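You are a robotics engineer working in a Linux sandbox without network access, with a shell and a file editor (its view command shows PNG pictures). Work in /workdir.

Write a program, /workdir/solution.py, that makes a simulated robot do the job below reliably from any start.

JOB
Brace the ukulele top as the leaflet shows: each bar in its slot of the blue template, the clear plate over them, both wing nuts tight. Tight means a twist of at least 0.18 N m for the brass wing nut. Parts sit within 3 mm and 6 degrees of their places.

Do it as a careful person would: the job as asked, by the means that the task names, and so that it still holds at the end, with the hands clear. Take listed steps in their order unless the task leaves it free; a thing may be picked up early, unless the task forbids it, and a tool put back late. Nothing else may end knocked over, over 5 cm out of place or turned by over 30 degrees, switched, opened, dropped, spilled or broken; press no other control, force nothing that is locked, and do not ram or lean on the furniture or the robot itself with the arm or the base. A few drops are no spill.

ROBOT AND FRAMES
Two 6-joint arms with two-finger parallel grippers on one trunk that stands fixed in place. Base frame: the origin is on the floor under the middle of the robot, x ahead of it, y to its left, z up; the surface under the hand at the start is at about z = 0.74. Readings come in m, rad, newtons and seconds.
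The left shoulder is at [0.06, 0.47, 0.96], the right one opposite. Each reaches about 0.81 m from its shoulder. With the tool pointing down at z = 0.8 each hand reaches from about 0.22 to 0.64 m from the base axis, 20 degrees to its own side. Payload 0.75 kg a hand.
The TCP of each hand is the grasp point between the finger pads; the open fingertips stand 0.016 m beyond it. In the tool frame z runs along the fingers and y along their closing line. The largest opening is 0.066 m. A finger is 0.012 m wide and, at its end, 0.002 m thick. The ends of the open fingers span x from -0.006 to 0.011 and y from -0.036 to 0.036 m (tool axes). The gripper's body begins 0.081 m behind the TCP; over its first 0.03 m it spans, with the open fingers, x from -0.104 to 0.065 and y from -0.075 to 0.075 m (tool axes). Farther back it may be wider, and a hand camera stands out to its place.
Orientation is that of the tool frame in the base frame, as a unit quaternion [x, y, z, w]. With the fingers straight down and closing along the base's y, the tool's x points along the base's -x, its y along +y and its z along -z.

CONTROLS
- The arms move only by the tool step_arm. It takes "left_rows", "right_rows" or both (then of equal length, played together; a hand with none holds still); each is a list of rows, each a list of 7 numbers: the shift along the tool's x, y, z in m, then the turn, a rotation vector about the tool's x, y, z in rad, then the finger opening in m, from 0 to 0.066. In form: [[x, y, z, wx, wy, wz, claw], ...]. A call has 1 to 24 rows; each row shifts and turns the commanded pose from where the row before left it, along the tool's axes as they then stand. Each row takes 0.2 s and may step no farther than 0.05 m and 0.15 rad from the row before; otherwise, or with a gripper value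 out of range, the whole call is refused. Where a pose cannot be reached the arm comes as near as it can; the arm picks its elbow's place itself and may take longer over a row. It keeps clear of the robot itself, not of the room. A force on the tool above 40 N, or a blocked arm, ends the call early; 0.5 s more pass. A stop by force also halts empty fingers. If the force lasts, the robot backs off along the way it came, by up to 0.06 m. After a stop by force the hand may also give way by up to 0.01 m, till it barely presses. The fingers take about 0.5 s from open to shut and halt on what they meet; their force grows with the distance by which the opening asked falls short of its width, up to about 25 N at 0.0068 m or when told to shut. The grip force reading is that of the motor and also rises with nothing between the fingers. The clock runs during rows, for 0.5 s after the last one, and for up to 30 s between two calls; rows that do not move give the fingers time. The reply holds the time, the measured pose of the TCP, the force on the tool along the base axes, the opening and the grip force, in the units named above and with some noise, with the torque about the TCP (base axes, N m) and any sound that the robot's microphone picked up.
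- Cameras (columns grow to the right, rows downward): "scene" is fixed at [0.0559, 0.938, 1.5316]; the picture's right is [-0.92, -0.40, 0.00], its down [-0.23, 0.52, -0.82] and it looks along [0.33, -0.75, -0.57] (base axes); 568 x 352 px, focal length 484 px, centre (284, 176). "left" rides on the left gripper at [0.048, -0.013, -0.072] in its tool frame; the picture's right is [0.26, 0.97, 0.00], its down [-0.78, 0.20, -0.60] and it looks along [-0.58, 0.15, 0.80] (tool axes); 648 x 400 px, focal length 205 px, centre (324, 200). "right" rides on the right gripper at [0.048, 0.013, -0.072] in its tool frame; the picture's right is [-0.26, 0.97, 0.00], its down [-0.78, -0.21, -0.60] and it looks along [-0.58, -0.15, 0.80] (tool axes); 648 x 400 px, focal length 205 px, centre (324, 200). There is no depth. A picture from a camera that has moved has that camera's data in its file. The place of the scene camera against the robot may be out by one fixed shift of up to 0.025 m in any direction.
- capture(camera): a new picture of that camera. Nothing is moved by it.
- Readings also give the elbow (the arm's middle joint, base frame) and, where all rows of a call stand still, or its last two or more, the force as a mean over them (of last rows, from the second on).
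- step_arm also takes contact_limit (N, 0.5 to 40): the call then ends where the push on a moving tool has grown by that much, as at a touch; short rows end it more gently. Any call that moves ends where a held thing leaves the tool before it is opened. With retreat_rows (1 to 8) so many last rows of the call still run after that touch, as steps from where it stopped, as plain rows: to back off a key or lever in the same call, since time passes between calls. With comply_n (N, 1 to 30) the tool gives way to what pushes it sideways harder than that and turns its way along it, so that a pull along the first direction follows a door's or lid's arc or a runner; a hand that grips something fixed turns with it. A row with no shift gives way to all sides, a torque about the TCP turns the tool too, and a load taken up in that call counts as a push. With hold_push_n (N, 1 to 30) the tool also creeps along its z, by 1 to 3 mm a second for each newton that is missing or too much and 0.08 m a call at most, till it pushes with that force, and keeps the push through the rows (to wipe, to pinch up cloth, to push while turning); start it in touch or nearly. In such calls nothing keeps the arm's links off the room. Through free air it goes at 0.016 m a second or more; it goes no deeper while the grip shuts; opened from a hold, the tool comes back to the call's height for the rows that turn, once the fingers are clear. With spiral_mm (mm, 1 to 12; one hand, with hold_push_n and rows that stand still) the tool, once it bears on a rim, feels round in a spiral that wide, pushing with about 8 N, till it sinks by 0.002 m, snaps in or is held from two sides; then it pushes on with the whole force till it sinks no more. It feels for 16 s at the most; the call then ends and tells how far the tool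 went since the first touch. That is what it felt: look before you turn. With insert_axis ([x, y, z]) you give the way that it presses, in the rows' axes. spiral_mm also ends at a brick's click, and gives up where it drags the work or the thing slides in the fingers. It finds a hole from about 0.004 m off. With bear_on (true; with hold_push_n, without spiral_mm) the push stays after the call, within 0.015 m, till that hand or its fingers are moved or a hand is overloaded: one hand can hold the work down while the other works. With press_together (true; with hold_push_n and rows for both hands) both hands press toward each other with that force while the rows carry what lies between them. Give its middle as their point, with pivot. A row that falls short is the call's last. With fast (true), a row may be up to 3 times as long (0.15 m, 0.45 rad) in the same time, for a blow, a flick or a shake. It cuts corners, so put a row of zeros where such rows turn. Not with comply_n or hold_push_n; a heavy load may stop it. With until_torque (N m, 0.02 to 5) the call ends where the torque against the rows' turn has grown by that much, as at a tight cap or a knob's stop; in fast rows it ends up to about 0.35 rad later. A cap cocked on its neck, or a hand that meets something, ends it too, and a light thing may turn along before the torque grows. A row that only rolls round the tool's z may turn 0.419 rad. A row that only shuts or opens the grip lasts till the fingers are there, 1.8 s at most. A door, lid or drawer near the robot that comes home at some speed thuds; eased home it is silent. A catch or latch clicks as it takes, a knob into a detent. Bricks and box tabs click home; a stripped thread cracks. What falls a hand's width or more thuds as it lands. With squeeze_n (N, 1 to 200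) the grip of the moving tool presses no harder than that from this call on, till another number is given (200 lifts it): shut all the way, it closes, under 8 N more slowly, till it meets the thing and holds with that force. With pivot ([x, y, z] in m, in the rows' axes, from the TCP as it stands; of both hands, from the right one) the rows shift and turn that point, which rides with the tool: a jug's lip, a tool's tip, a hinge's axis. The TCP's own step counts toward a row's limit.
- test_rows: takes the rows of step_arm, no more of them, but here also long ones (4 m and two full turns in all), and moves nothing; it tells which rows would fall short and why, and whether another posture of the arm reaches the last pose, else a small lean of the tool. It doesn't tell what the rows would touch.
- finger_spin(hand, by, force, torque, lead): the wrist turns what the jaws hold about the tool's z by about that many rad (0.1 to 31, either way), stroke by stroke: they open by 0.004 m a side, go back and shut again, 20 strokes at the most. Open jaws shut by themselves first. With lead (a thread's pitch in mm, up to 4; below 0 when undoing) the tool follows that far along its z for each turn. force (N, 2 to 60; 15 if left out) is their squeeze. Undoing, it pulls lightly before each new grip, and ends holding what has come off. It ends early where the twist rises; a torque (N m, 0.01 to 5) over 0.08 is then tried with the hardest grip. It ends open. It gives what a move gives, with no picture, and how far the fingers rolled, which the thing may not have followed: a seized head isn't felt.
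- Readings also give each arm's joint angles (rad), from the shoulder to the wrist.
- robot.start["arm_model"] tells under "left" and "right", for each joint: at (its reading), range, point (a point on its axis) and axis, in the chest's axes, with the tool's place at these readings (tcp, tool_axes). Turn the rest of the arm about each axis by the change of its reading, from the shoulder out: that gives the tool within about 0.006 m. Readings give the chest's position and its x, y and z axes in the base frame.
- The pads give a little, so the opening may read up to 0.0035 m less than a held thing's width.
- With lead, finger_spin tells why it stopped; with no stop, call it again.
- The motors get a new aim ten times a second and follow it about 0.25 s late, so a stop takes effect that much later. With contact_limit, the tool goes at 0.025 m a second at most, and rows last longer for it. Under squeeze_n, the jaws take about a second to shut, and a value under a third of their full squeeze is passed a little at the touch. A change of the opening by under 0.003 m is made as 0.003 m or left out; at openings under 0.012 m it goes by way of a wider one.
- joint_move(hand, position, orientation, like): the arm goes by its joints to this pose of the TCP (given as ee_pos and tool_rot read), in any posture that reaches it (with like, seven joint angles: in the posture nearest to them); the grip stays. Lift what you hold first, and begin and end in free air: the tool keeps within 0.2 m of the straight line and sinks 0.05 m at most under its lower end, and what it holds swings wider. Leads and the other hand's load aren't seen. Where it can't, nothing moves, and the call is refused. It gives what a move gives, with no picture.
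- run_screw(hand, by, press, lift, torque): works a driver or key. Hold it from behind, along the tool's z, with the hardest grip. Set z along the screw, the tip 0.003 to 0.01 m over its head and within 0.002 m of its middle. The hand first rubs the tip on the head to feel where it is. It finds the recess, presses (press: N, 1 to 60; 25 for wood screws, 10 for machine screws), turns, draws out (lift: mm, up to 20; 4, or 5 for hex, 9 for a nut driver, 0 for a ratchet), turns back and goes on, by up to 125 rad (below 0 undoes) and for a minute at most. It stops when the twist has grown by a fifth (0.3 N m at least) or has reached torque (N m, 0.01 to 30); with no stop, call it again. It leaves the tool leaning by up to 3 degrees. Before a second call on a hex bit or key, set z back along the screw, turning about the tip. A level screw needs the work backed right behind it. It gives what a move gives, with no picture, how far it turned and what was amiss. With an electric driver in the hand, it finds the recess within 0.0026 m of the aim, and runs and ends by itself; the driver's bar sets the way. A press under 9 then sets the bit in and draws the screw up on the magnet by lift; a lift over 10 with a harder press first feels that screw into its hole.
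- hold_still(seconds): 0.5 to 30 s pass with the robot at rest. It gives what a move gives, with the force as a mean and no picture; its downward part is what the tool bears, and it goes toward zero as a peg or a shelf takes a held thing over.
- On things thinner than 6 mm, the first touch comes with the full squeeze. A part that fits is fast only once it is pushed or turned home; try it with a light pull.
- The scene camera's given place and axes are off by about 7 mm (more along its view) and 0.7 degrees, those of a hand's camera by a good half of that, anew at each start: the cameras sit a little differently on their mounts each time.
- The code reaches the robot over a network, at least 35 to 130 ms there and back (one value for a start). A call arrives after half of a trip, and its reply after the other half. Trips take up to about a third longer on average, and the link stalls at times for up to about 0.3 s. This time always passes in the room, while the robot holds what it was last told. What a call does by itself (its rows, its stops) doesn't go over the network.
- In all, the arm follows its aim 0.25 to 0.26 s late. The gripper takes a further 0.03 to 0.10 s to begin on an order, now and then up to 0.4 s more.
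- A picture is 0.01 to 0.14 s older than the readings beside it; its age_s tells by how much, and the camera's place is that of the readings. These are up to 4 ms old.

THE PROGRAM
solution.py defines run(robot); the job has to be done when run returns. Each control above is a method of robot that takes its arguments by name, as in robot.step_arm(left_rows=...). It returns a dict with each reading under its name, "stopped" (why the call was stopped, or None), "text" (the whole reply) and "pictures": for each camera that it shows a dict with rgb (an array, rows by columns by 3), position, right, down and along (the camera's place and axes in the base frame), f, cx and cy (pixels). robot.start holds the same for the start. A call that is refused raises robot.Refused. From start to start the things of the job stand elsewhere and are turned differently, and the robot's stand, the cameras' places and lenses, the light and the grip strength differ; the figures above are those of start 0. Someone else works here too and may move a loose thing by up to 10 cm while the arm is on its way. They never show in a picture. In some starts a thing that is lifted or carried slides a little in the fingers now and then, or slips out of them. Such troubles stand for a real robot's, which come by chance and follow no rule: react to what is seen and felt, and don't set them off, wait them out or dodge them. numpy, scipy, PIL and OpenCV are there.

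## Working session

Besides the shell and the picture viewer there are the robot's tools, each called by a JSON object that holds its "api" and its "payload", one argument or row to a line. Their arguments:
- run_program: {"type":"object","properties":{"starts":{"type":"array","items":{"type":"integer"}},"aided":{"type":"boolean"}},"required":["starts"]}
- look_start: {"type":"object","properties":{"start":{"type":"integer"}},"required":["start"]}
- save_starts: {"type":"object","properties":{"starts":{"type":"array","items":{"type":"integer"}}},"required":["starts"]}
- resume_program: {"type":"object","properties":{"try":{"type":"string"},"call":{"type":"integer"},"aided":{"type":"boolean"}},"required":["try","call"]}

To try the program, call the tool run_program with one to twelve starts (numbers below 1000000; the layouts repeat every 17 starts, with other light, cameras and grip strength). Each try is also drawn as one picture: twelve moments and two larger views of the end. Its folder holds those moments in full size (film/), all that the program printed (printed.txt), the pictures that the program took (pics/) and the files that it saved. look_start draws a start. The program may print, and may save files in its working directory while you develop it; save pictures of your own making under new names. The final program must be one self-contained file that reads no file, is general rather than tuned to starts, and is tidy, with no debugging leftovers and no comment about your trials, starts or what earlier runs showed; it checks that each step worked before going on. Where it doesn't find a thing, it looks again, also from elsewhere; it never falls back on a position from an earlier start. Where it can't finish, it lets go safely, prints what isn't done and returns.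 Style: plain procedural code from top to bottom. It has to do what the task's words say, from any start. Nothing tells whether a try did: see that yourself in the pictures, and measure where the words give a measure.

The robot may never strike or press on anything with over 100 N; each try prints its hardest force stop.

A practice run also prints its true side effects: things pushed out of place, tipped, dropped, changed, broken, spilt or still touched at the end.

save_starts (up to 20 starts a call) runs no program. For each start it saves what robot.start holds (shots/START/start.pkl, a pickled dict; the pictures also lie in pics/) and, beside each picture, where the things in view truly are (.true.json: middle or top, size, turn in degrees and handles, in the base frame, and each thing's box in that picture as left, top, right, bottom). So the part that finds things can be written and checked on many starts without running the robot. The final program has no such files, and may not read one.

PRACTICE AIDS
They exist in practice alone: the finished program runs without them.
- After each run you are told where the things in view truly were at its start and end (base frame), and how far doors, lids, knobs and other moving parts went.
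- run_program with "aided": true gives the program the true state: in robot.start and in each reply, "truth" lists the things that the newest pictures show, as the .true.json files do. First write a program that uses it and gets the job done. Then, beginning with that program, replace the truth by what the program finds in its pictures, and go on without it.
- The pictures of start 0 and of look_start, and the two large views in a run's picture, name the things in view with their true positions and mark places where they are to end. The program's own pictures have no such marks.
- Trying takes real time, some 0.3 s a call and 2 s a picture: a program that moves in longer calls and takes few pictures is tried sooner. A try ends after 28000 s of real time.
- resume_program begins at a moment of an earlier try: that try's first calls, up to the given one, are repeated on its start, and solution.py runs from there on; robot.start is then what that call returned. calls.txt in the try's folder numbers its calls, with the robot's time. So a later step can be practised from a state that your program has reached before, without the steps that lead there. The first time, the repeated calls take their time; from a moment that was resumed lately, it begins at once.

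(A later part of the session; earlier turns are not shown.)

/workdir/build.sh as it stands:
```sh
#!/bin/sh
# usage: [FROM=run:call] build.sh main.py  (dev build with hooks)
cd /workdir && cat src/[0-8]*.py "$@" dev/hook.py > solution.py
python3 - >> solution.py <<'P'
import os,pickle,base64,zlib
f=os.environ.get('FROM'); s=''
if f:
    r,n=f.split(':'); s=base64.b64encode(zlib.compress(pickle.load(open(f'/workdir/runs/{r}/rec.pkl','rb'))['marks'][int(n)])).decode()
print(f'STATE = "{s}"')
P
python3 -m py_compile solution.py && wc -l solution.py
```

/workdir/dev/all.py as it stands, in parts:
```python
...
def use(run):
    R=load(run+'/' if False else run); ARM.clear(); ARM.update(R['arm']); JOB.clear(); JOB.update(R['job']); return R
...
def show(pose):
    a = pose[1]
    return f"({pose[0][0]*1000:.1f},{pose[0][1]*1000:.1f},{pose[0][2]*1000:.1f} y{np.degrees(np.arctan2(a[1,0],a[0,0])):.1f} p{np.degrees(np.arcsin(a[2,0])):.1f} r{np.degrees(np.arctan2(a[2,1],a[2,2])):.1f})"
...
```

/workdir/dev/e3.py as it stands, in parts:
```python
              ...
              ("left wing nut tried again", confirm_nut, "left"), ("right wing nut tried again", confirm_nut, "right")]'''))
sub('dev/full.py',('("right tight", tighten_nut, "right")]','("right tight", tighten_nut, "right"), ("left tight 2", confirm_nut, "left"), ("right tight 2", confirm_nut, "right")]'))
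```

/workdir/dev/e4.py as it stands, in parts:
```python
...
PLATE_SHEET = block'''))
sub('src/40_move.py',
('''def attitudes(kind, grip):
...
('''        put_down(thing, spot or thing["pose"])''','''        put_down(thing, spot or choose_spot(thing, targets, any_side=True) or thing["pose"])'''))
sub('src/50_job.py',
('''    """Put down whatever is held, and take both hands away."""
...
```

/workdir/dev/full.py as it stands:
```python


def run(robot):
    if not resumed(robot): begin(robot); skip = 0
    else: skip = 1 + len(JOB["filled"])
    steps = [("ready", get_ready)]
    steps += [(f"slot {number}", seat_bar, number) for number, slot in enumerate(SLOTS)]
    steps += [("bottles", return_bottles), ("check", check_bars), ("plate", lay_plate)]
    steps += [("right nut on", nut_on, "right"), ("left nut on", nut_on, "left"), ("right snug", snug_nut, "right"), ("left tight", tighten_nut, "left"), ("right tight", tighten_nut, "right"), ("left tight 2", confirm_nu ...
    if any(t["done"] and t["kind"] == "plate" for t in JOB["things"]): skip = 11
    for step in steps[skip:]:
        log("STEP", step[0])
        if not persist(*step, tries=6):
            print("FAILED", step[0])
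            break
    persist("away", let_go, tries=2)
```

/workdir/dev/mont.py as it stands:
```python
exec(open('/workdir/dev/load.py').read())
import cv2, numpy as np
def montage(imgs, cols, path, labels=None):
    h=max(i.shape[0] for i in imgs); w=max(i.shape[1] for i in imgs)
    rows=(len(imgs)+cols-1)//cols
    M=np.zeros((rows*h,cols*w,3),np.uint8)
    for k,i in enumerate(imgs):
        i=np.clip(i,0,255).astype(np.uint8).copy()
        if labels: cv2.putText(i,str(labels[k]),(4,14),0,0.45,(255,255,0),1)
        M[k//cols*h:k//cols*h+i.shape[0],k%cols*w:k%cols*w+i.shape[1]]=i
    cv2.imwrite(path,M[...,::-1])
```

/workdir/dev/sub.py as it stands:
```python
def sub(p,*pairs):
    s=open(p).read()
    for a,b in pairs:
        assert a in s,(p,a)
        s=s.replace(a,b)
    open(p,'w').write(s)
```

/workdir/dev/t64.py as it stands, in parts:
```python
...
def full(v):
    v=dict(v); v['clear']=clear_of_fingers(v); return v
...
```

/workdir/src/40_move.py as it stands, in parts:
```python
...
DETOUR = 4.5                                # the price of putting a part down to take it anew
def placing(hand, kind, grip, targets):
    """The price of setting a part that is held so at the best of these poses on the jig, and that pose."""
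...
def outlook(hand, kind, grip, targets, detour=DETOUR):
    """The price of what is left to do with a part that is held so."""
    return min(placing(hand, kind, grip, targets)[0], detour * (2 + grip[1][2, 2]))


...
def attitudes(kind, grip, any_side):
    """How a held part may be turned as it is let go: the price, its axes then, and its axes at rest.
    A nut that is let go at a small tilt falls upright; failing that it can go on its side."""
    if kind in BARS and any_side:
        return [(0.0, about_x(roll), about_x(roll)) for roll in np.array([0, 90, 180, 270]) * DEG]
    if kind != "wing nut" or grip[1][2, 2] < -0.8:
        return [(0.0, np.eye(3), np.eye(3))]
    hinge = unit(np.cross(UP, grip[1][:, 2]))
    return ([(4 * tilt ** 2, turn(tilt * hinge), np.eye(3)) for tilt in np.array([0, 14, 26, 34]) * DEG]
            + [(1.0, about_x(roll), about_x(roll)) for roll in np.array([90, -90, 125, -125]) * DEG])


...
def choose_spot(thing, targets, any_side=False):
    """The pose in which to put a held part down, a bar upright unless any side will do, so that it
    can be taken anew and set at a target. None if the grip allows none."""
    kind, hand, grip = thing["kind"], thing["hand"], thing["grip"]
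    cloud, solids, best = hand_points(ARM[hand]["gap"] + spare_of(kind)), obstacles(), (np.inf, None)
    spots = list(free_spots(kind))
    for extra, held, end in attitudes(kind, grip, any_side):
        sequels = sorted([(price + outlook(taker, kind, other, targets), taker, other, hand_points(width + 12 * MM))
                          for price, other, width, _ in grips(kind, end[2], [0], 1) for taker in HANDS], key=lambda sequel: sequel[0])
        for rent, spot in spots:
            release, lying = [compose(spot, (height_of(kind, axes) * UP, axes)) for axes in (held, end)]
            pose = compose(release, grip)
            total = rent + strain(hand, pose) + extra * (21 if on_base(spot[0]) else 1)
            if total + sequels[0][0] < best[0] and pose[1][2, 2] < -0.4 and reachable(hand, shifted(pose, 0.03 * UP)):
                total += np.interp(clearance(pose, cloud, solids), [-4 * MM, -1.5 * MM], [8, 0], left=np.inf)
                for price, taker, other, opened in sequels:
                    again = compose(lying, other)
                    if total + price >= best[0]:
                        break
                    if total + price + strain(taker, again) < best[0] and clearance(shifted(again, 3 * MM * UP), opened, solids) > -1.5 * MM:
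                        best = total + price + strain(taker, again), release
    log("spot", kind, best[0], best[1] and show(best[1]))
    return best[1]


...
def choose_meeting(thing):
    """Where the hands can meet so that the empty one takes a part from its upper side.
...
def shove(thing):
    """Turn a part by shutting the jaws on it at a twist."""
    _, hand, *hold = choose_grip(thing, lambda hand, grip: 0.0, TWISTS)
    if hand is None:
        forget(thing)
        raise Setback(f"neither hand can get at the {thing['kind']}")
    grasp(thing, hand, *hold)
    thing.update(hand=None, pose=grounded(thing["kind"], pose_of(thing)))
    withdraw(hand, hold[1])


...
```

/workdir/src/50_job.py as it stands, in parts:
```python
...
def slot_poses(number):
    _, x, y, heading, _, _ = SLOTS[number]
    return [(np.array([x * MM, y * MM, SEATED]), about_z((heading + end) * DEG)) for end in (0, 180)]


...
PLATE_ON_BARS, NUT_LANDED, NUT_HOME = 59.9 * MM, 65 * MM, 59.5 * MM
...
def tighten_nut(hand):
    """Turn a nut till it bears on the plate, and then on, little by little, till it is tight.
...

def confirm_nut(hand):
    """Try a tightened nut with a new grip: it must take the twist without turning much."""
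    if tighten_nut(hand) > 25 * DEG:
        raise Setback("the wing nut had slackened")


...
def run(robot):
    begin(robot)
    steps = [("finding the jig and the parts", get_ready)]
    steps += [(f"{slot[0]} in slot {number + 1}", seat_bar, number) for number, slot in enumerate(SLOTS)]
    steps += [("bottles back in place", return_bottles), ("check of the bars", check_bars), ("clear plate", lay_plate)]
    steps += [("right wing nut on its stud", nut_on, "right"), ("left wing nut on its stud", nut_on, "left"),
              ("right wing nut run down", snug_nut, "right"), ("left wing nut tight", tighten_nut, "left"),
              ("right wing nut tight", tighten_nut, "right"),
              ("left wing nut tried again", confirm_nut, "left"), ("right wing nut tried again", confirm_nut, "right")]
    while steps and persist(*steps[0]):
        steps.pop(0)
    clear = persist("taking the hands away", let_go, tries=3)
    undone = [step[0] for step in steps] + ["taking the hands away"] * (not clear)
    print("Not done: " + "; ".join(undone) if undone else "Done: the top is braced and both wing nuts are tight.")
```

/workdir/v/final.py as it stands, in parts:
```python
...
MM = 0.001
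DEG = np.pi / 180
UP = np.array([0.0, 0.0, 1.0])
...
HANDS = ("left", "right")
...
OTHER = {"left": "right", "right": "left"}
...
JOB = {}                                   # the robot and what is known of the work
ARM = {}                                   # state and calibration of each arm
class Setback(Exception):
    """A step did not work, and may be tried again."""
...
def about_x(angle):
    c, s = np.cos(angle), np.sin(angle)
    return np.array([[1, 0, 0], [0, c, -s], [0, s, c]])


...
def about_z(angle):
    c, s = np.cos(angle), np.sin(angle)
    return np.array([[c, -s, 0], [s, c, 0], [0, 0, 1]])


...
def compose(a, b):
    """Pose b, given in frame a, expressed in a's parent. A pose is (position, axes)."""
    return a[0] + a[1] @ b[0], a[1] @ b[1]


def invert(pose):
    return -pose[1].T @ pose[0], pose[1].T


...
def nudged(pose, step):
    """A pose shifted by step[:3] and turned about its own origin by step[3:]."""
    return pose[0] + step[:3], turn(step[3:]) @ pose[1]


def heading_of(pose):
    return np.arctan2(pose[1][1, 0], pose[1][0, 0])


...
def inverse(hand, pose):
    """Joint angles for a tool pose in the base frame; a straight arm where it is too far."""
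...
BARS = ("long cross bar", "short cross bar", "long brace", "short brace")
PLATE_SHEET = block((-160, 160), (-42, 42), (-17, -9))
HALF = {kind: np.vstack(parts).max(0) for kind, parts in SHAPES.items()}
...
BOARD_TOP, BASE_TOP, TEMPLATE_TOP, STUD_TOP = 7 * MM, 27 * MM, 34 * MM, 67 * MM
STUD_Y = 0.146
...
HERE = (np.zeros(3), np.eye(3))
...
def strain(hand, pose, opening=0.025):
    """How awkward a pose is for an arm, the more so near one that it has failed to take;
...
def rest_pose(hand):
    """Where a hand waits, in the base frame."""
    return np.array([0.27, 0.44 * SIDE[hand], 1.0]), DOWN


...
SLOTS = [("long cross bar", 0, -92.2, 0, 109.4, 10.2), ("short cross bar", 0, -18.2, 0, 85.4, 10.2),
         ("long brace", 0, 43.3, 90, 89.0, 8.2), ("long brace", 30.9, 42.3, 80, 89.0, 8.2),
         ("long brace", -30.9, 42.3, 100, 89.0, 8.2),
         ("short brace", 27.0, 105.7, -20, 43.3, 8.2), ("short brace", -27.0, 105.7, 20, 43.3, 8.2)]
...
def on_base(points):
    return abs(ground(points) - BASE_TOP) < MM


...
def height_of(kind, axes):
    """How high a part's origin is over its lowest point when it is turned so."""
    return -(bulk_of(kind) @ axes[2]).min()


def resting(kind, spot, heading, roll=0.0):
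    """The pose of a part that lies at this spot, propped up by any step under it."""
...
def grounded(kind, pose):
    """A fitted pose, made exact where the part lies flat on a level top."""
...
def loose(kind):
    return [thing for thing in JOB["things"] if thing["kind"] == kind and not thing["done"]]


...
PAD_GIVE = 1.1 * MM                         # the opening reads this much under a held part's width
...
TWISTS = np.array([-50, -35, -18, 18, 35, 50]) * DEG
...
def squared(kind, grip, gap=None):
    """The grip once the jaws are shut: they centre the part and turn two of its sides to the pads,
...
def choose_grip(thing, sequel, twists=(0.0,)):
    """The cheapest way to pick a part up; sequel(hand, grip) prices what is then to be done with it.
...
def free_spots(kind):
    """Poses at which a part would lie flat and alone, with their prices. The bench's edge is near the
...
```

```bash
cd /workdir; cat dev/t59.py; python3 dev/t59.py 029_start79 left 828 884 | cut -c1-220
```

```text
exec(open('/workdir/dev/all.py').read())
np.set_printoptions(precision=2,suppress=True,linewidth=220)
R=use(sys.argv[1]); hand=sys.argv[2]; o=R['origin']
for n in range(int(sys.argv[3]),int(sys.argv[4])+1):
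    name,k,d=R['calls'][n-1]
    if hand+'_ee_pos' not in d: continue
    rows=np.array(k.get(hand+'_rows',[[0]*7]))
    nut=[(x['yaw'],np.round((np.array(x['centre'])-o)*1000)) for x in d.get('truth') or [] if x['name']=='brass wing nut' and 'size' in x and (x['centre'][1]-o[1])*SIDE[hand]>0]
    print(n,name[:5],len(rows),'sum',(rows[:,:6].sum(0)*1000).round(),'op',round(rows[-1,6]*1000),'|',np.array(d[hand+'_joint angles']),'gap',round(d[hand+'_finger_gap']*1000,1),'T',np.array(d[hand+'_torque']),'F',np.array(d[hand+'_ft_force']).round(),nut if name=='capture' else '')
828 step_ 1 sum [0. 0. 0. 0. 0. 0.] op 27 | [ 0.58  0.58  0.    1.48  0.34  0.89 -0.45] gap 27.0 T [ 0.11  0.11 -0.05] F [ 9. -5. -2.] 
829 step_ 11 sum [   1.   -8.   24. -311.  210. -738.] op 27 | [ 0.72  0.75  0.    1.15 -0.03  1.26  0.62] gap 27.0 T [-0.15 -0.07  0.01] F [-9.  7.  0.] 
831 step_ 7 sum [ 2.  2. 21. -3.  6.  6.] op 27 | [ 0.72  0.78  0.    1.17 -0.03  1.22  0.62] gap 27.0 T [0.09 0.15 0.04] F [ 2. -2.  3.] 
832 step_ 7 sum [-1.  3. -1. -6. -3. -1.] op 27 | [ 0.72  0.78  0.    1.16 -0.04  1.22  0.62] gap 27.0 T [0.05 0.15 0.02] F [ 1. -1.  2.] 
833 step_ 7 sum [ 0.  1. -0.  1.  2. -2.] op 27 | [ 0.71  0.78  0.    1.16 -0.04  1.23  0.61] gap 27.0 T [0.08 0.18 0.02] F [ 2. -2.  4.] 
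834 step_ 7 sum [ 1. -1. 18.  2.  1. -4.] op 27 | [ 0.71  0.8   0.    1.18 -0.04  1.19  0.61] gap 27.0 T [ 0.18  0.12 -0.01] F [ 2. -1.  4.] 
835 step_ 2 sum [ 1. -1.  0.  2. -2. -3.] op 27 | [ 0.71  0.81  0.    1.18 -0.04  1.19  0.62] gap 27.0 T [ 0.12  0.07 -0.07] F [0. 1. 3.] 
836 step_ 2 sum [ 0. -1. -0.  2. -2. -1.] op 27 | [ 0.71  0.81  0.    1.18 -0.04  1.18  0.62] gap 26.8 T [-0.07  0.2  -0.03] F [ 6. -4.  6.] 
837 step_ 1 sum [0. 0. 0. 0. 0. 0.] op 0 | [ 0.71  0.8   0.    1.18 -0.04  1.17  0.62] gap 13.9 T [-0.01 -0.18 -0.08] F [ 4. -3.  5.] 
838 step_ 11 sum [  -1.    2.    0.   -4.    4. 1924.] op 0 | [ 0.71  0.8   0.    1.19 -0.04  1.18 -1.28] gap 12.9 T [0.12 0.09 0.12] F [ 2. -0.  3.] 
839 step_ 1 sum [0. 0. 0. 0. 0. 0.] op 44 | [ 0.71  0.8   0.    1.19 -0.04  1.19 -1.3 ] gap 43.3 T [ 0.07 -0.04  0.  ] F [-4.  2.  5.] 
840 step_ 8 sum [    0.     0.     0.     0.     0. -3148.] op 44 | [ 0.73  0.8   0.    1.18 -0.04  1.18  1.84] gap 43.9 T [-0.01 -0.11 -0.05] F [-4.  1.  1.] 
841 step_ 7 sum [-0.  0. -0. -0.  0.  6.] op 44 | [ 0.71  0.81  0.    1.18 -0.04  1.19  1.84] gap 43.9 T [0.01 0.12 0.06] F [-1.  2.  2.] 
842 step_ 7 sum [ 0. -0. -1.  5. -0. -0.] op 44 | [ 0.71  0.8   0.    1.18 -0.04  1.18  1.84] gap 43.9 T [0.05 0.17 0.05] F [ 1. -1.  3.] 
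843 step_ 1 sum [0. 0. 0. 0. 0. 0.] op 0 | [ 0.71  0.8   0.    1.18 -0.04  1.18  1.84] gap 13.1 T [0.06 0.22 0.03] F [ 3. -3.  8.] 
844 step_ 17 sum [   0.    1.    1.   -3.   -0. 3140.] op 0 | [ 0.71  0.8   0.    1.18 -0.04  1.18  1.75] gap 13.1 T [ 0.18  0.13 -0.02] F [ 1. -1. -0.] 
845 step_ 1 sum [ 0.  0.  0.  0.  0. 40.] op 0 | [ 0.71  0.8   0.    1.18 -0.04  1.18  1.74] gap 13.1 T [-0.12 -0.14  0.23] F [-4.  3. -2.] 
846 step_ 1 sum [ 0.  0.  0.  0.  0. 40.] op 0 | [ 0.71  0.8   0.    1.18 -0.04  1.18  1.7 ] gap 13.3 T [-0.07 -0.08  0.24] F [-3.  3. -2.] 
847 step_ 1 sum [ 0.  0.  0.  0.  0. 40.] op 0 | [ 0.71  0.8   0.    1.18 -0.04  1.18  1.66] gap 13.5 T [-0.04 -0.03  0.29] F [-3.  2. -2.] 
848 step_ 1 sum [ 0.  0.  0.  0.  0. 40.] op 0 | [ 0.71  0.8   0.    1.18 -0.04  1.18  1.63] gap 13.7 T [-0.04  0.01  0.33] F [-2.  2. -2.] 
849 step_ 1 sum [ 0.  0.  0.  0.  0. 20.] op 0 | [ 0.71  0.8   0.    1.18 -0.04  1.18  1.61] gap 13.9 T [-0.12 -0.07  0.28] F [-5.  4. -3.] 
850 step_ 1 sum [ 0.  0.  0.  0.  0. 40.] op 0 | [ 0.71  0.8   0.    1.18 -0.04  1.18  1.58] gap 14.1 T [0.18 0.16 0.46] F [-0. -0. -2.] 
851 step_ 1 sum [  0.   0.   0.   0.   0. -60.] op 0 | [ 0.71  0.8   0.    1.18 -0.04  1.18  1.59] gap 13.9 T [0.16 0.17 0.12] F [ 3. -3.  1.] 
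852 step_ 2 sum [0. 0. 0. 0. 0. 0.] op 44 | [ 0.71  0.8   0.    1.18 -0.04  1.18  1.59] gap 43.9 T [0.09 0.1  0.01] F [ 4. -4.  0.] 
853 step_ 6 sum [ -6.  -7. -60.  43.  -2. -19.] op 44 | [ 0.71  0.73  0.    1.14 -0.04  1.27  1.59] gap 43.9 T [-0.07 -0.15 -0.01] F [ 0. -1. -5.] 
854 joint 1 sum [0 0 0 0 0 0] op 0 | [ 0.71  0.73  0.    1.14 -0.04  1.27  1.59] gap 43.9 T [-0.03 -0.05 -0.05] F [ 0. -0. -1.] 
855 step_ 8 sum [ -18.   -6.    5. -277.   50. -367.] op 66 | [0.64 1.02 0.   0.6  0.04 1.77 1.89] gap 65.9 T [-0.02 -0.19  0.02] F [-12.  10.  -0.] 
857 step_ 20 sum [  29.   -1.  -11.  392. -125. 2125.] op 66 | [ 0.58  0.57  0.    1.48  0.34  0.89 -0.44] gap 65.9 T [ 0.04  0.01 -0.02] F [ 7. -4. -3.] 
859 step_ 2 sum [0. 0. 0. 0. 0. 0.] op 66 | [ 0.58  0.57  0.    1.48  0.34  0.89 -0.44] gap 65.9 T [ 0.06 -0.02 -0.04] F [ 7. -5. -2.] 
860 step_ 6 sum [-13.  -4. -40. -11.  -3.  -8.] op 66 | [ 0.57  0.51  0.    1.45  0.31  0.98 -0.39] gap 65.9 T [-0.08 -0.09  0.09] F [ 0.  0. -5.] 
861 step_ 20 sum [  -21.     7.    51.  -382.   154. -2112.] op 66 | [0.64 1.03 0.   0.58 0.04 1.79 1.89] gap 65.9 T [-0.09 -0.05 -0.03] F [-12.   9.  -1.] 
863 step_ 20 sum [  28.   -1.  -12.  391. -120. 2124.] op 66 | [ 0.58  0.57  0.    1.48  0.34  0.89 -0.44] gap 65.9 T [ 0.02  0.02 -0.04] F [ 8. -6. -3.] 
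865 step_ 1 sum [0. 0. 0. 0. 0. 0.] op 27 | [ 0.58  0.57  0.    1.48  0.34  0.89 -0.44] gap 27.0 T [ 0.05  0.   -0.03] F [ 7. -6. -2.] 
866 step_ 10 sum [ -2.  -6.  22. -86. 402. 812.] op 27 | [ 0.71  0.75  0.    1.15 -0.04  1.26 -0.91] gap 27.0 T [-0.18 -0.05  0.05] F [-8.  6. -0.] 
868 step_ 7 sum [ 2. -2. 21.  6.  3. -0.] op 27 | [ 0.71  0.77  0.    1.17 -0.04  1.22 -0.92] gap 27.0 T [0.04 0.17 0.05] F [ 1. -1.  2.] 
869 step_ 7 sum [-1. -0. 18.  4. -1.  8.] op 27 | [ 0.71  0.81  0.    1.17 -0.04  1.19 -0.93] gap 27.0 T [ 0.16  0.1  -0.01] F [ 1. -1.  2.] 
870 step_ 2 sum [-1. -1. -1.  2. -2. -0.] op 27 | [ 0.71  0.81  0.    1.17 -0.04  1.19 -0.93] gap 27.0 T [-0.08 -0.18 -0.02] F [-2.  1.  1.] 
871 step_ 2 sum [-1. -1. -1.  1. -1. -0.] op 27 | [ 0.71  0.81  0.    1.17 -0.04  1.19 -0.93] gap 27.0 T [-0.06 -0.19 -0.04] F [ 1. -1.  1.] 
872 step_ 1 sum [0. 0. 0. 0. 0. 0.] op 0 | [ 0.71  0.81  0.    1.17 -0.04  1.19 -0.93] gap 13.9 T [-0.07 -0.21 -0.02] F [-2.  1.  2.] 
873 step_ 3 sum [  1.   2.   1.  -3.   3. 377.] op 0 | [ 0.71  0.81  0.    1.17 -0.04  1.19 -1.28] gap 12.9 T [ 0.03 -0.07  0.12] F [-4.  3.  3.] 
874 step_ 1 sum [0. 0. 0. 0. 0. 0.] op 44 | [ 0.71  0.81  0.    1.17 -0.04  1.19 -1.31] gap 44.1 T [ 0.19  0.07 -0.01] F [ 2. -3.  2.] 
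875 step_ 8 sum [    0.     0.     0.     0.     0. -3148.] op 44 | [ 0.71  0.81  0.    1.18 -0.04  1.19  1.84] gap 44.1 T [ 0.05 -0.01  0.  ] F [ 1. -1.  2.] 
876 step_ 7 sum [-0.  0. -0. -0.  0.  6.] op 44 | [ 0.71  0.8   0.    1.17 -0.04  1.19  1.84] gap 44.1 T [0.07 0.17 0.02] F [1. 0. 2.] 
877 step_ 1 sum [0. 0. 0. 0. 0. 0.] op 0 | [ 0.71  0.8   0.    1.17 -0.04  1.19  1.84] gap 12.9 T [0.04 0.17 0.03] F [ 2. -3.  6.] 
878 step_ 17 sum [  -0.   -0.    0.    1.   -2. 3143.] op 0 | [ 0.71  0.8   0.    1.18 -0.04  1.19  1.76] gap 12.9 T [ 0.16  0.08 -0.03] F [ 4. -4.  2.] 
879 step_ 1 sum [ 0.  0.  0.  0.  0. 40.] op 0 | [ 0.71  0.8   0.    1.18 -0.04  1.19  1.76] gap 12.9 T [-0.2  -0.16  0.16] F [-2.  1. -0.] 
880 step_ 1 sum [ 0.  0.  0.  0.  0. 40.] op 0 | [ 0.71  0.8   0.    1.17 -0.04  1.19  1.74] gap 13.1 T [-0.09 -0.07  0.34] F [-4.  3. -2.] 
881 step_ 1 sum [ 0.  0.  0.  0.  0. 20.] op 0 | [ 0.71  0.8   0.    1.17 -0.04  1.19  1.72] gap 13.1 T [ 0.05 -0.02  0.43] F [-0. -1. -1.] 
882 step_ 1 sum [ 0.  0.  0.  0.  0. 20.] op 0 | [ 0.71  0.8   0.    1.17 -0.04  1.19  1.71] gap 13.1 T [-0.09 -0.08  0.5 ] F [-4.  3. -2.] 
883 step_ 1 sum [  0.   0.   0.   0.   0. -60.] op 0 | [ 0.71  0.8   0.    1.17 -0.04  1.19  1.72] gap 13.1 T [0.18 0.15 0.12] F [ 2. -1.  2.] 
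884 step_ 2 sum [0. 0. 0. 0. 0. 0.] op 44 | [ 0.71  0.8   0.    1.17 -0.04  1.19  1.71] gap 44.3 T [-0.16 -0.11  0.02] F [-6.  6. -1.] 
```

```bash
cd /workdir; cat > dev/t65.py <<'E'
exec(open('/workdir/dev/all.py').read())
R=use('029_start85')
thing=[t for t in JOB['things'] if t['hand']][0]
kind,hand,grip=thing['kind'],thing['hand'],thing['grip']
spots=list(free_spots(kind)); print(len(spots))
for r,s in spots: 
    pose=compose(compose(s,(height_of(kind,np.eye(3))*UP,np.eye(3))),grip)
    print(r,show(s),strain(hand,pose),pose[1][2,2])
E
python3 dev/t65.py | head -70; grep -E "plan|held|spot" runs/02[0-6]_start{0,17,34,51,68}/log.txt 2>/dev/null | grep "long cross" | cut -c1-200
```

```text
64
0.0 (-83.0,-100.0,27.0 y90.0 p0.0 r0.0) inf -0.9939860073066682
0.0 (-83.0,-100.0,27.0 y-90.0 p0.0 r0.0) inf -0.9939860073066682
0.0 (-83.0,-80.0,27.0 y90.0 p0.0 r0.0) inf -0.9939860073066682
0.0 (-83.0,-80.0,27.0 y-90.0 p0.0 r0.0) inf -0.9939860073066682
0.0 (-83.0,-60.0,27.0 y90.0 p0.0 r0.0) inf -0.9939860073066682
0.0 (-83.0,-60.0,27.0 y-90.0 p0.0 r0.0) inf -0.9939860073066682
0 (37.0,-220.0,7.0 y0.0 p0.0 r0.0) inf -0.9939860073066682
0 (37.0,-220.0,7.0 y180.0 p0.0 r0.0) inf -0.9939860073066682
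0 (37.0,-200.0,7.0 y0.0 p0.0 r0.0) inf -0.9939860073066682
0 (37.0,-200.0,7.0 y180.0 p0.0 r0.0) inf -0.9939860073066682
0 (37.0,-180.0,7.0 y0.0 p0.0 r0.0) inf -0.9939860073066682
0 (37.0,-180.0,7.0 y180.0 p0.0 r0.0) inf -0.9939860073066682
0 (77.0,-220.0,7.0 y0.0 p0.0 r0.0) inf -0.9939860073066682
0 (77.0,-220.0,7.0 y180.0 p0.0 r0.0) inf -0.9939860073066682
0 (77.0,-200.0,7.0 y0.0 p0.0 r0.0) inf -0.9939860073066682
0 (77.0,-200.0,7.0 y180.0 p0.0 r0.0) inf -0.9939860073066682
0 (77.0,-180.0,7.0 y0.0 p0.0 r0.0) inf -0.9939860073066682
0 (77.0,-180.0,7.0 y180.0 p0.0 r0.0) inf -0.9939860073066682
0.0 (77.0,-100.0,27.0 y90.0 p0.0 r0.0) inf -0.9939860073066682
0.0 (77.0,-100.0,27.0 y-90.0 p0.0 r0.0) inf -0.9939860073066682
0.0 (77.0,-80.0,27.0 y90.0 p0.0 r0.0) inf -0.9939860073066682
0.0 (77.0,-80.0,27.0 y-90.0 p0.0 r0.0) inf -0.9939860073066682
0.0 (77.0,-60.0,27.0 y90.0 p0.0 r0.0) inf -0.9939860073066682
0.0 (77.0,-60.0,27.0 y-90.0 p0.0 r0.0) inf -0.9939860073066682
0 (117.0,-220.0,7.0 y0.0 p0.0 r0.0) inf -0.9939860073066682
0 (117.0,-220.0,7.0 y180.0 p0.0 r0.0) inf -0.9939860073066682
0 (117.0,-200.0,7.0 y0.0 p0.0 r0.0) inf -0.9939860073066682
0 (117.0,-200.0,7.0 y180.0 p0.0 r0.0) inf -0.9939860073066682
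0 (117.0,-180.0,7.0 y0.0 p0.0 r0.0) inf -0.9939860073066682
0 (117.0,-180.0,7.0 y90.0 p0.0 r0.0) inf -0.9939860073066682
0 (117.0,-180.0,7.0 y180.0 p0.0 r0.0) inf -0.9939860073066682
0 (117.0,-180.0,7.0 y-90.0 p0.0 r0.0) inf -0.9939860073066682
0 (117.0,-160.0,7.0 y90.0 p0.0 r0.0) inf -0.9939860073066682
0 (117.0,-160.0,7.0 y-90.0 p0.0 r0.0) inf -0.9939860073066682
0 (117.0,-140.0,7.0 y90.0 p0.0 r0.0) inf -0.9939860073066682
0 (117.0,-140.0,7.0 y-90.0 p0.0 r0.0) inf -0.9939860073066682
0 (117.0,-120.0,7.0 y90.0 p0.0 r0.0) inf -0.9939860073066682
0 (117.0,-120.0,7.0 y-90.0 p0.0 r0.0) inf -0.9939860073066682
0 (117.0,-100.0,7.0 y90.0 p0.0 r0.0) inf -0.9939860073066682
0 (117.0,-100.0,7.0 y-90.0 p0.0 r0.0) inf -0.9939860073066682
0 (117.0,-80.0,7.0 y90.0 p0.0 r0.0) inf -0.9939860073066682
0 (117.0,-80.0,7.0 y-90.0 p0.0 r0.0) inf -0.9939860073066682
0 (117.0,-60.0,7.0 y90.0 p0.0 r0.0) inf -0.9939860073066682
0 (117.0,-60.0,7.0 y-90.0 p0.0 r0.0) inf -0.9939860073066682
0 (117.0,-40.0,7.0 y90.0 p0.0 r0.0) inf -0.9939860073066682
0 (117.0,-40.0,7.0 y-90.0 p0.0 r0.0) inf -0.9939860073066682
0 (117.0,-20.0,7.0 y90.0 p0.0 r0.0) inf -0.9939860073066682
0 (117.0,-20.0,7.0 y-90.0 p0.0 r0.0) inf -0.9939860073066682
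0 (117.0,-0.0,7.0 y90.0 p0.0 r0.0) inf -0.9939860073066682
0 (117.0,-0.0,7.0 y-90.0 p0.0 r0.0) inf -0.9939860073066682
0 (117.0,20.0,7.0 y90.0 p0.0 r0.0) inf -0.9939860073066682
0 (117.0,20.0,7.0 y-90.0 p0.0 r0.0) inf -0.9939860073066682
0 (117.0,40.0,7.0 y90.0 p0.0 r0.0) inf -0.9939860073066682
0 (117.0,40.0,7.0 y-90.0 p0.0 r0.0) inf -0.9939860073066682
0 (117.0,60.0,7.0 y90.0 p0.0 r0.0) inf -0.9939860073066682
0 (117.0,60.0,7.0 y-90.0 p0.0 r0.0) inf -0.9939860073066682
0 (117.0,80.0,7.0 y90.0 p0.0 r0.0) inf -0.9939860073066682
0 (117.0,80.0,7.0 y-90.0 p0.0 r0.0) inf -0.9939860073066682
0 (117.0,100.0,7.0 y90.0 p0.0 r0.0) inf -0.9939860073066682
0 (117.0,100.0,7.0 y-90.0 p0.0 r0.0) inf -0.9939860073066682
0 (117.0,120.0,7.0 y90.0 p0.0 r0.0) inf -0.9939860073066682
0 (117.0,120.0,7.0 y-90.0 p0.0 r0.0) inf -0.9939860073066682
0 (117.0,140.0,7.0 y90.0 p0.0 r0.0) inf -0.9939860073066682
0 (117.0,140.0,7.0 y-90.0 p0.0 r0.0) inf -0.9939860073066682
runs/026_start68/log.txt:[68 172s] plan long cross bar 7.311 left (38.3,1.6,15.8 y179.1 p6.9 r-172.9) 26.517 6.067
runs/026_start68/log.txt:[75 188s] held long cross bar inf
runs/026_start68/log.txt:[75 188s] spot long cross bar 1.16 (-83.0,-60.0,33.5 y90.0 p0.0 r0.0)
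runs/026_start68/log.txt:[91 228s] plan long cross bar 1.082 right (5.3,0.0,14.1 y180.0 p7.0 r180.0) 25.0 8.5
runs/026_start68/log.txt:[98 250s] held long cross bar 0.049
```

```bash
cd /workdir; grep -l "choose_spot" dev/*.py; ls dev/*.pkl | tr '\n' ' '; ls runs | tr '\n' ' ' | cut -c1-3000; cat dev/sub.py; grep -n "def height_of" -A6 src/*.py; grep -n "def grounded" -A14 src/*.py; grep -n "def examine" -A26 src/*.py;  grep -n "def guesses" -A16 src/*.py
```

```text
dev/e4.py
dev/t14.py
dev/cal3.pkl dev/mounts.pkl dev/parts017.pkl dev/s1.pkl dev/s11.pkl dev/s13.pkl dev/s14.pkl dev/s16.pkl dev/s2.pkl dev/s4.pkl dev/s5.pkl dev/s6.pkl dev/s7.pkl dev/s8.pkl dev/s9.pkl dev/seated017.pkl dev/things1.pkl dev/things11.pkl dev/things13.pkl dev/things14.pkl dev/things16.pkl dev/things2.pkl dev/things4.pkl dev/things5.pkl dev/things6.pkl dev/things7.pkl dev/things8.pkl dev/things9.pkl dev/v8.pkl 002_start1 003_start0 005_start0 005_start5 006_start0 007_start0 008_start0 009_start0 009_start5 010_start1 010_start11 010_start13 010_start14 010_start16 010_start2 010_start4 010_start5 010_start6 010_start7 010_start8 010_start9 011_start10 012_start10 013_start10 013_start12 013_start20 013_start27 013_start29 013_start3 014_start10 014_start12 014_start27 014_start3 015_start0 015_start1 015_start10 015_start11 015_start18 015_start2 015_start28 015_start4 015_start5 015_start6 015_start8 015_start9 016_start8 017_start34 017_start35 017_start36 017_start37 017_start39 017_start40 017_start41 017_start43 017_start46 017_start47 017_start48 017_start50 018_start10 018_start3 019_start3 020_start52 020_start53 020_start54 020_start55 020_start56 020_start57 020_start58 020_start60 020_start62 020_start64 020_start65 020_start67 021_start62 022_start62 023_start67 024_start54 025_start72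 025_start78 026_start68 026_start69 026_start70 026_start71 026_start74 026_start75 026_start76 026_start77 026_start79 026_start80 026_start83 026_start84 027_start76 028_start76 029_start74 029_start76 029_start79 029_start85 029_start88 029_start96 
def sub(p,*pairs):
    s=open(p).read()
    for a,b in pairs:
        assert a in s,(p,a)
        s=s.replace(a,b)
    open(p,'w').write(s)
src/27_find.py:59:def height_of(kind, axes):
src/27_find.py-60-    """How high a part's origin is over its lowest point when it is turned so."""
src/27_find.py-61-    return -(bulk_of(kind) @ axes[2]).min()
src/27_find.py-62-
src/27_find.py-63-
src/27_find.py-64-def resting(kind, spot, heading, roll=0.0):
src/27_find.py-65-    """The pose of a part that lies at this spot, propped up by any step under it."""
src/27_find.py:75:def grounded(kind, pose):
src/27_find.py-76-    """A fitted pose, made exact where the part lies flat on a level top."""
src/27_find.py-77-    for roll in (0, 125, -125) if kind == "wing nut" else (0, 90, 180, 270):
src/27_find.py-78-        flat = resting(kind, pose[0], heading_of(pose), roll * DEG)
src/27_find.py-79-        sag = abs(spine(kind, flat) - spine(kind, pose))[:, 2].max()
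src/27_find.py-80-        if abs(flat[1][2, 0]) < 1e-6 and sag < 3.5 * MM and norm(difference(flat, pose)[3:]) < (9 if kind == "wing nut" else 20) * DEG:
src/27_find.py-81-            return flat
src/27_find.py-82-    return pose
src/27_find.py-83-
src/27_find.py-84-
src/27_find.py-85-def guesses(kind, spot, heading):
src/27_find.py-86-    """The ways in which a part may lie about this spot and heading."""
src/27_find.py-87-    if kind == "wing nut":
src/27_find.py-88-        return [resting(kind, spot, swing * DEG, roll * DEG) for swing in range(0, 180, 20) for roll in (0, 90, -90, 125, -125)]
src/27_find.py-89-    swings = np.arange(-2, 3) * 2.5 * MM / HALF[kind][0]
src/27_find.py:146:def examine(views, kind, poses, reach=6 * MM):
src/27_find.py-147-    """The pose near one of those given at which a part best fits the views, and its share."""
src/27_find.py-148-    if not views:
src/27_find.py-149-        return poses[0], 0.0
src/27_find.py-150-    along, across = (np.arange(-end, end + MM, 1.5 * MM) for end in (reach * (4 if kind == "plate" else 1), reach))
src/27_find.py-151-    heights = (-6, -3, 0, 3, 6) if reach > 15 * MM else (-3, 0, 3)
src/27_find.py-152-    shifts = np.vstack([level_grid(along, across, z * MM).reshape(-1, 3) for z in heights]) @ about_z(heading_of(poses[0])).T
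src/27_find.py-153-    tint, turns = tint_of(kind, poses[0][0]), {"wing nut": (12, 12, 12), "plate": (0.5, 2, 3)}.get(kind, (12, 5, 5))
src/27_find.py-154-    found = []
src/27_find.py-155-    for _, start in search_body(views, SHAPES[kind], poses, tint, shifts)[:4]:
src/27_find.py-156-        pose, share, _ = fit_body(views, SHAPES[kind], start, tint, (4, 3, 2, 2), spread_of(start, (4, 4, 3), turns))
src/27_find.py-157-        found.append((pose, share - 0.3 * doubt_of(views, kind, pose) - 0.05 * (pose[1][2, 2] < 0.9)))
src/27_find.py-158-    return max(found, key=lambda fit: fit[1])
src/27_find.py-159-
src/27_find.py-160-
src/27_find.py-161-def missing():
src/27_find.py-162-    known = [thing["kind"] for thing in JOB["things"]]
src/27_find.py-163-    return [kind for kind in dict.fromkeys(PARTS) if known.count(kind) < PARTS.count(kind)]
src/27_find.py-164-
src/27_find.py-165-
src/27_find.py-166-def overlaps(kind, pose):
src/27_find.py-167-    """True if a part at this pose would lie within something else, or where none was felt."""
src/27_find.py-168-    return (np.mean(distances(spine(kind, pose), obstacles()) < 1.5 * MM) > 0.3
src/27_find.py-169-            or any(norm(pose[0] - spot) < 8 * MM for spot in JOB["barren"]))
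src/27_find.py-170-
src/27_find.py-171-
src/27_find.py-172-def search_bench(views, least):
src/27_find.py:85:def guesses(kind, spot, heading):
src/27_find.py-86-    """The ways in which a part may lie about this spot and heading."""
src/27_find.py-87-    if kind == "wing nut":
src/27_find.py-88-        return [resting(kind, spot, swing * DEG, roll * DEG) for swing in range(0, 180, 20) for roll in (0, 90, -90, 125, -125)]
src/27_find.py-89-    swings = np.arange(-2, 3) * 2.5 * MM / HALF[kind][0]
src/27_find.py-90-    rolls = [0] if kind == "plate" else range(0, 360, 45)
src/27_find.py-91-    return [resting(kind, spot, heading + swing, roll * DEG) for swing in swings for roll in rolls]
src/27_find.py-92-
src/27_find.py-93-
src/27_find.py-94-def spine(kind, pose):
src/27_find.py-95-    return carry(pose, np.outer(np.linspace(-1, 1, 11) * HALF[kind][0], [1, 0, 0]))
src/27_find.py-96-
src/27_find.py-97-
src/27_find.py-98-def best_views(views, points, count):
src/27_find.py-99-    """The nearest and fullest views of these points, from directions that differ."""
src/27_find.py-100-    views = [view for view in views if sample(view["clear"], project(view, points)).mean() > 0.6]
src/27_find.py-101-    rays, chosen = [view["camera"][0] - points.mean(0) for view in views], []
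```

```bash
cd /workdir; python3 - <<'E'
exec(open('dev/sub.py').read())
sub('src/40_move.py',
('''    """How a held part may be turned as it is let go: the price, its axes then, and its axes at rest.
    A nut that is let go at a small tilt falls upright; failing that it can go on its side."""
    if kind in BARS and any_side:
        return [(0.0, about_x(roll), about_x(roll)) for roll in np.array([0, 90, 180, 270]) * DEG]
    if kind != "wing nut" or grip[1][2, 2] < -0.8:''',
'''    """How a held part may be turned as it is let go: the price, its axes then, and its axes at rest.
    A bar or nut that is let go at a small tilt rights itself; failing that a nut can go on its side."""
    if kind in BARS:
        return [(30 * tilt ** 2, about_x(roll + tilt), about_x(roll))
                for tilt in np.array([0, 10, -10, 16, -16]) * DEG for roll in np.arange(4 if any_side else 1) * np.pi / 2]
    if kind == "plate" or grip[1][2, 2] < -0.8:'''),
('''total = rent + strain(hand, pose) + extra * (21 if on_base(spot[0]) else 1)''',
 '''total = rent + strain(hand, pose) + extra * (21 if kind == "wing nut" and on_base(spot[0]) else 1)'''),
('''    _, hand, *hold = choose_grip(thing, lambda hand, grip: 0.0, TWISTS)''','''    _, hand, *hold = choose_grip(thing, lambda *_: 0.0, TWISTS)'''))
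sub('src/50_job.py',
('''def confirm_nut(hand):
    """Try a tightened nut with a new grip: it must take the twist without turning much."""
    if tighten_nut(hand) > 25 * DEG:
        raise Setback("the wing nut had slackened")
''','''def confirm_nuts():
    """Tightening one nut may ease the other. Try them in turn, till both take the twist without turning much."""
    firm = 0
    for hand in HANDS * 4:
        firm = firm + 1 if tighten_nut(hand) < 20 * DEG else 0
        if firm == 2:
            return
    raise Setback("the wing nuts keep slackening")
'''),
('''              ("right wing nut tight", tighten_nut, "right"),
              ("left wing nut tried again", confirm_nut, "left"), ("right wing nut tried again", confirm_nut, "right")]''',
'''              ("right wing nut tight", tighten_nut, "right"), ("check of both wing nuts", confirm_nuts)]'''))
sub('dev/full.py',('''("left tight 2", confirm_nut, "left"), ("right tight 2", confirm_nut, "right")''','''("confirm", confirm_nuts)'''))
E
cat > dev/t66.py <<'E'
# dry run of the planner from recorded surveys
exec(open('/workdir/dev/all.py').read())
def log(*a): pass
rng=np.random.default_rng(int(sys.argv[1]))
def jitter(kind,grip):
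    p=invert(grip); return invert(nudged(p,np.r_[rng.normal(0,1.2*MM),0,rng.normal(0,0.8*MM),rng.normal(0,0.5*DEG),rng.normal(0,1.0*DEG),0]))
def dry(thing,targets):
    kind=thing['kind']; out=[]
    for regrips in range(5):
        limit=DETOUR*(1+regrips+2*(kind=='plate'))
        if not thing['hand']:
            price,hand,*hold=choose_grip(thing,lambda hand,grip: outlook(hand,kind,grip,targets,limit))
            if hand is None: return out+['NOGRIP']
            thing['tries']+=1
            thing.update(hand=hand,grip=jitter(kind,squared(kind,hold[0],hold[1]*0+ (2*HALF[kind][1]-PAD_GIVE if abs(hold[0][1][1,1])>.8 else 2*HALF[kind][2]-PAD_GIVE) if kind in BARS else None)))
            out.append('%s%.1f'%(hand[0].upper(),price))
        price,target=placing(thing['hand'],kind,thing['grip'],targets)
        if price<limit+1 and not thing.get('regrip'): thing.update(hand=None,pose=target,done=True); return out
        spot=choose_spot(thing,targets)
        if spot is None and kind in BARS and not thing.get('regrip'):
            try:
                pose,grip,_=choose_meeting(thing)
            except Setback: return out+['NOMEET']
            thing.update(hand=OTHER[thing['hand']],grip=jitter(kind,squared(kind,grip)),regrip=True); out.append('handover')
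            spot=choose_spot(thing,targets)
        if spot is None:
            out.append('ANYSIDE'); spot=choose_spot(thing,targets,any_side=True)
        if spot is None: return out+['NOSPOT']
        out.append('put(%.0f,%.0f t%.0f)'%(spot[0][0]*1000,spot[0][1]*1000,np.degrees(np.arctan2(spot[1][2,1],spot[1][2,2]))))
        flat=grounded(kind,spot) if kind!='wing nut' or spot[1][2,2]<0.7 else resting(kind,spot[0],heading_of(spot))
        thing.update(hand=None,pose=flat,regrip=False)
    return out+['NOHOLD']
for run in sys.argv[2:]:
    R=use(run); t0=time.time()
    v=next(v for v in R['views'] if len(v['things'])>=8)
    JOB.update(things=[dict(t) for t in v['things']],place=HERE,filled=[],barren=[])
    for b in JOB['bottles']: b.update(hand=None)
    for h in HANDS: ARM[h]['barred']=[]; ARM[h]['gap']=0.009; ARM[h]['q']=inverse(h,rest_pose(h))
    res=[]
    def go(kind,targets):
        c=loose(kind)
        if not c: res.append('?'); return
        th=max(c,key=lambda thing: (thing["pose"][1][2, 2] > 0.9, thing["share"]))
        for h in HANDS: ARM[h]['gap']={'wing nut':0.0139,'plate':0.019}.get(kind,2*HALF[kind][1]-PAD_GIVE)
        o=dry(th,targets); res.append(' '.join(o))
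        if not th['done']: th.update(done=True,hand=None,pose=targets[0])
    for n in range(7): go(SLOTS[n][0],slot_poses(n))
    level=STUD_TOP-PLATE_SHEET[0,2]
    go('plate',[(level*UP,about_z(a*DEG)) for a in (90,-90)])
    for t in JOB['things']:
        if t['kind']=='plate': t['pose']=(PLATE_ON_BARS*UP,t['pose'][1])
    for y in (-STUD_Y,STUD_Y): go('wing nut',[(np.array([0,y,STUD_TOP+HALF['wing nut'][2]]),about_z(a*DEG)) for a in range(0,360,45)])
    print(run,int(run.split('start')[1])%17,'%.0fs'%(time.time()-t0),' | '.join(res),flush=True)
E
python3 dev/t66.py 0 029_start85 026_start68
```

```text
029_start85 0 29s L7.3 put(117,140 t-10) L10.8 put(-83,-60 t-10) R1.0 | L6.0 put(-83,-40 t-10) R1.1 | L1.4 | L1.9 | L1.2 | L1.1 | L1.0 | R2.6 | R1.7 | R5.9 put(-83,-20 t0) L1.9
026_start68 0 28s L7.4 put(117,140 t-10) L10.8 put(-83,-60 t-10) R1.1 | L6.0 put(-83,-40 t-10) R1.0 | L1.3 | L2.2 | L1.2 | L1.1 | L1.0 | R2.7 | R1.7 | R5.9 put(-83,-20 t0) L1.9
```

```bash
cd /workdir; A="020_start52 020_start53 020_start54 020_start55 020_start56 020_start57 020_start58 020_start60 020_start62 020_start64 020_start65 020_start67 017_start46 017_start48"; B="026_start69 026_start70 026_start71 026_start74 026_start75 026_start76 026_start77 026_start79 026_start80 026_start83 026_start84 029_start88 029_start96 025_start72 025_start78"; (timeout 560 python3 dev/t66.py 1 $A > v/dryA.txt 2>&1 &  timeout 560 python3 dev/t66.py 2 $B > v/dryB.txt 2>&1; wait); cat v/dryA.txt v/dryB.txt
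```

```text
020_start52 1 33s L8.5 put(-83,-60 t0) R1.1 | L6.2 put(-83,-40 t0) R1.4 | L1.4 | L1.9 | L1.2 | L1.1 | L1.2 | R12.7 | R1.4 | R13.4 put(-83,200 t-27) L1.5
020_start53 2 35s L1.7 | L1.6 | L1.0 | L1.1 | L13.9 handover put(-123,-40 t0) L1.4 | L1.0 | L1.0 | L5.5 | R1.5 | R8.5 put(-83,-60 t0) L1.5
020_start54 3 12s L1.0 | L5.7 | L1.0 | L1.0 | L1.1 | L1.1 | L1.2 | L0.6 | R1.6 | L1.8
020_start55 4 43s L8.3 put(-43,180 t0) R2.8 | L24.6 put(-43,180 t0) R2.7 | L2.0 | L5.6 put(-43,180 t0) R2.7 | L1.5 | L1.4 | L1.4 | R1.7 | R1.4 | R2.3
020_start56 5 31s L6.8 put(-83,-60 t0) R1.0 | L1.9 | L1.2 | L1.3 | L1.1 | L1.1 | L1.2 | R4.3 | R1.4 | R14.3 put(-43,-200 t90) R16.1 put(-43,-200 t14) R15.2 put(-83,-20 t0) L1.9
020_start57 6 34s L1.3 | L1.0 | L1.1 | L1.0 | L19.0 handover put(117,-0 t0) L1.5 | L1.0 | L1.3 | L1.0 | R1.4 | R14.0 put(-43,-200 t33) R10.4 put(-83,-40 t0) L1.5
020_start58 7 20s L6.2 put(-83,-60 t0) R1.1 | L1.6 | L1.1 | L1.2 | ? | L1.0 | L1.0 | R3.8 | R1.6 | R6.3 put(-83,-20 t0) L1.6
020_start60 9 28s L4.3 | L1.4 | L1.1 | L1.1 | L1.0 | L1.6 | L1.3 | L4.4 | R1.5 | R15.7 put(-3,-200 t-90) R16.2 put(-83,-80 t0) L1.6
020_start62 11 26s NOGRIP | L6.3 put(-83,-40 t0) R1.4 | L1.3 | L2.4 | L1.2 | L1.1 | L1.2 | ? | R1.4 | R6.1 put(-83,-20 t0) L1.8
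020_start64 13 35s L5.8 put(-83,-60 t0) R1.1 | L1.3 | L1.0 | L1.1 | L2.6 | L1.1 | L1.0 | R2.0 | R13.7 put(-43,-200 t34) R1.4 | R11.5 put(157,-120 t31) R10.5 put(-83,-20 t0) L1.4
020_start65 14 13s L1.9 | L1.1 | L1.0 | L1.0 | L1.0 | L1.5 | L1.0 | L2.2 | R1.4 | ?
020_start67 16 25s L5.1 put(-83,-80 t0) R1.7 | L1.5 | L1.0 | L1.4 | L1.0 | L1.5 | L1.0 | L5.4 | R1.5 | R13.1 put(-43,-200 t28) R10.6 put(-83,-80 t0) L1.6
Traceback (most recent call last):
  File "/workdir/dev/t66.py", line 37, in <module>
    for b in JOB['bottles']: b.update(hand=None)
                             ^^^^^^^^
AttributeError: 'tuple' object has no attribute 'update'
026_start69 1 30s L8.5 put(-83,-60 t0) R1.1 | L6.2 put(-83,-40 t0) R1.4 | L1.4 | L1.8 | L1.2 | L1.1 | L1.1 | R11.7 | R1.4 | R13.1 put(-83,200 t-26) L1.5
026_start70 2 28s L1.7 | L1.6 | L1.0 | L1.1 | L18.6 handover put(-123,-80 t0) L1.4 | L1.0 | L1.0 | L5.5 | R1.5 | R8.5 put(-83,-60 t0) L1.5
026_start71 3 15s L1.0 | L5.9 | L1.0 | L1.1 | L1.0 | L1.1 | L1.2 | L0.6 | R1.6 | L1.8
026_start74 6 41s L1.5 | L1.0 | L1.1 | L1.0 | L20.5 handover put(37,-200 t0) R1.2 | L1.3 | L1.0 | L1.0 | R1.4 | R14.0 put(77,-200 t90) R16.0 put(157,-0 t14) L1.9
026_start75 7 34s L6.2 put(-83,-60 t0) R1.1 | L1.6 | L1.1 | L1.2 | L14.0 handover put(117,-180 t0) R1.4 | L1.0 | L1.0 | R3.8 | R1.4 | R6.1 put(-83,-20 t0) L1.6
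026_start76 8 30s L6.0 put(117,100 t-10) R3.5 | L5.6 put(-83,220 t0) R2.0 | L1.2 | L1.3 | L1.1 | L1.1 | L1.0 | R1.3 | R1.4 | R2.1
026_start77 9 26s L4.3 | L1.4 | L1.1 | L1.1 | L1.0 | L1.4 | L1.6 | L4.3 | R1.5 | R16.1 put(-3,-220 t90) R16.1 put(-83,-80 t0) L1.6
026_start79 11 41s L11.4 handover put(-83,-100 t0) R1.1 | L3.5 | L1.5 | L2.0 | L1.2 | L1.1 | L13.9 NOMEET | R13.3 | R1.4 | R6.1 put(-83,-20 t0) L1.9
026_start80 12 24s L1.4 | L1.0 | L1.0 | L1.1 | L1.5 | L1.0 | L1.0 | L1.2 | R1.4 | R5.9 put(-83,-200 t0) L2.0
026_start83 15 25s L6.2 put(-83,-60 t0) R1.1 | L2.3 | L1.1 | L1.2 | L1.1 | L1.0 | L1.2 | R4.0 | R1.4 | R5.9 put(-83,-20 t0) L1.5
026_start84 16 24s L4.8 | L1.5 | L1.4 | L1.1 | L1.0 | L1.6 | L1.0 | L5.4 | R1.5 | R13.1 put(-43,-200 t28) R10.6 put(-83,-80 t0) L1.6
029_start88 3 16s L1.0 | L8.4 | L1.0 | L1.1 | L1.0 | L1.1 | L1.2 | L0.6 | R1.6 | L1.8
029_start96 11 25s NOGRIP | L6.3 put(-83,-40 t0) R1.5 | L1.3 | L1.9 | L1.4 | L1.1 | L1.1 | R13.3 | R1.4 | R6.1 put(-83,-20 t0) L1.7
025_start72 4 33s L8.3 put(-43,180 t0) R2.8 | NOGRIP | L3.7 | L5.6 put(-43,180 t0) R2.7 | L1.5 | L1.4 | L1.3 | R1.7 | R1.4 | R2.3
025_start78 10 11s L1.2 | L1.0 | L1.0 | L1.2 | L1.1 | L1.4 | L1.4 | L0.6 | R1.5 | L1.8
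```

```bash
cd /workdir; ./build.sh; python3 dev/final.py
```

```text
2327 solution.py
unused top {'run'}
UNDEFINED in persist {'tries'}
/workdir/v/final.py 2216 lines; longest 160
```

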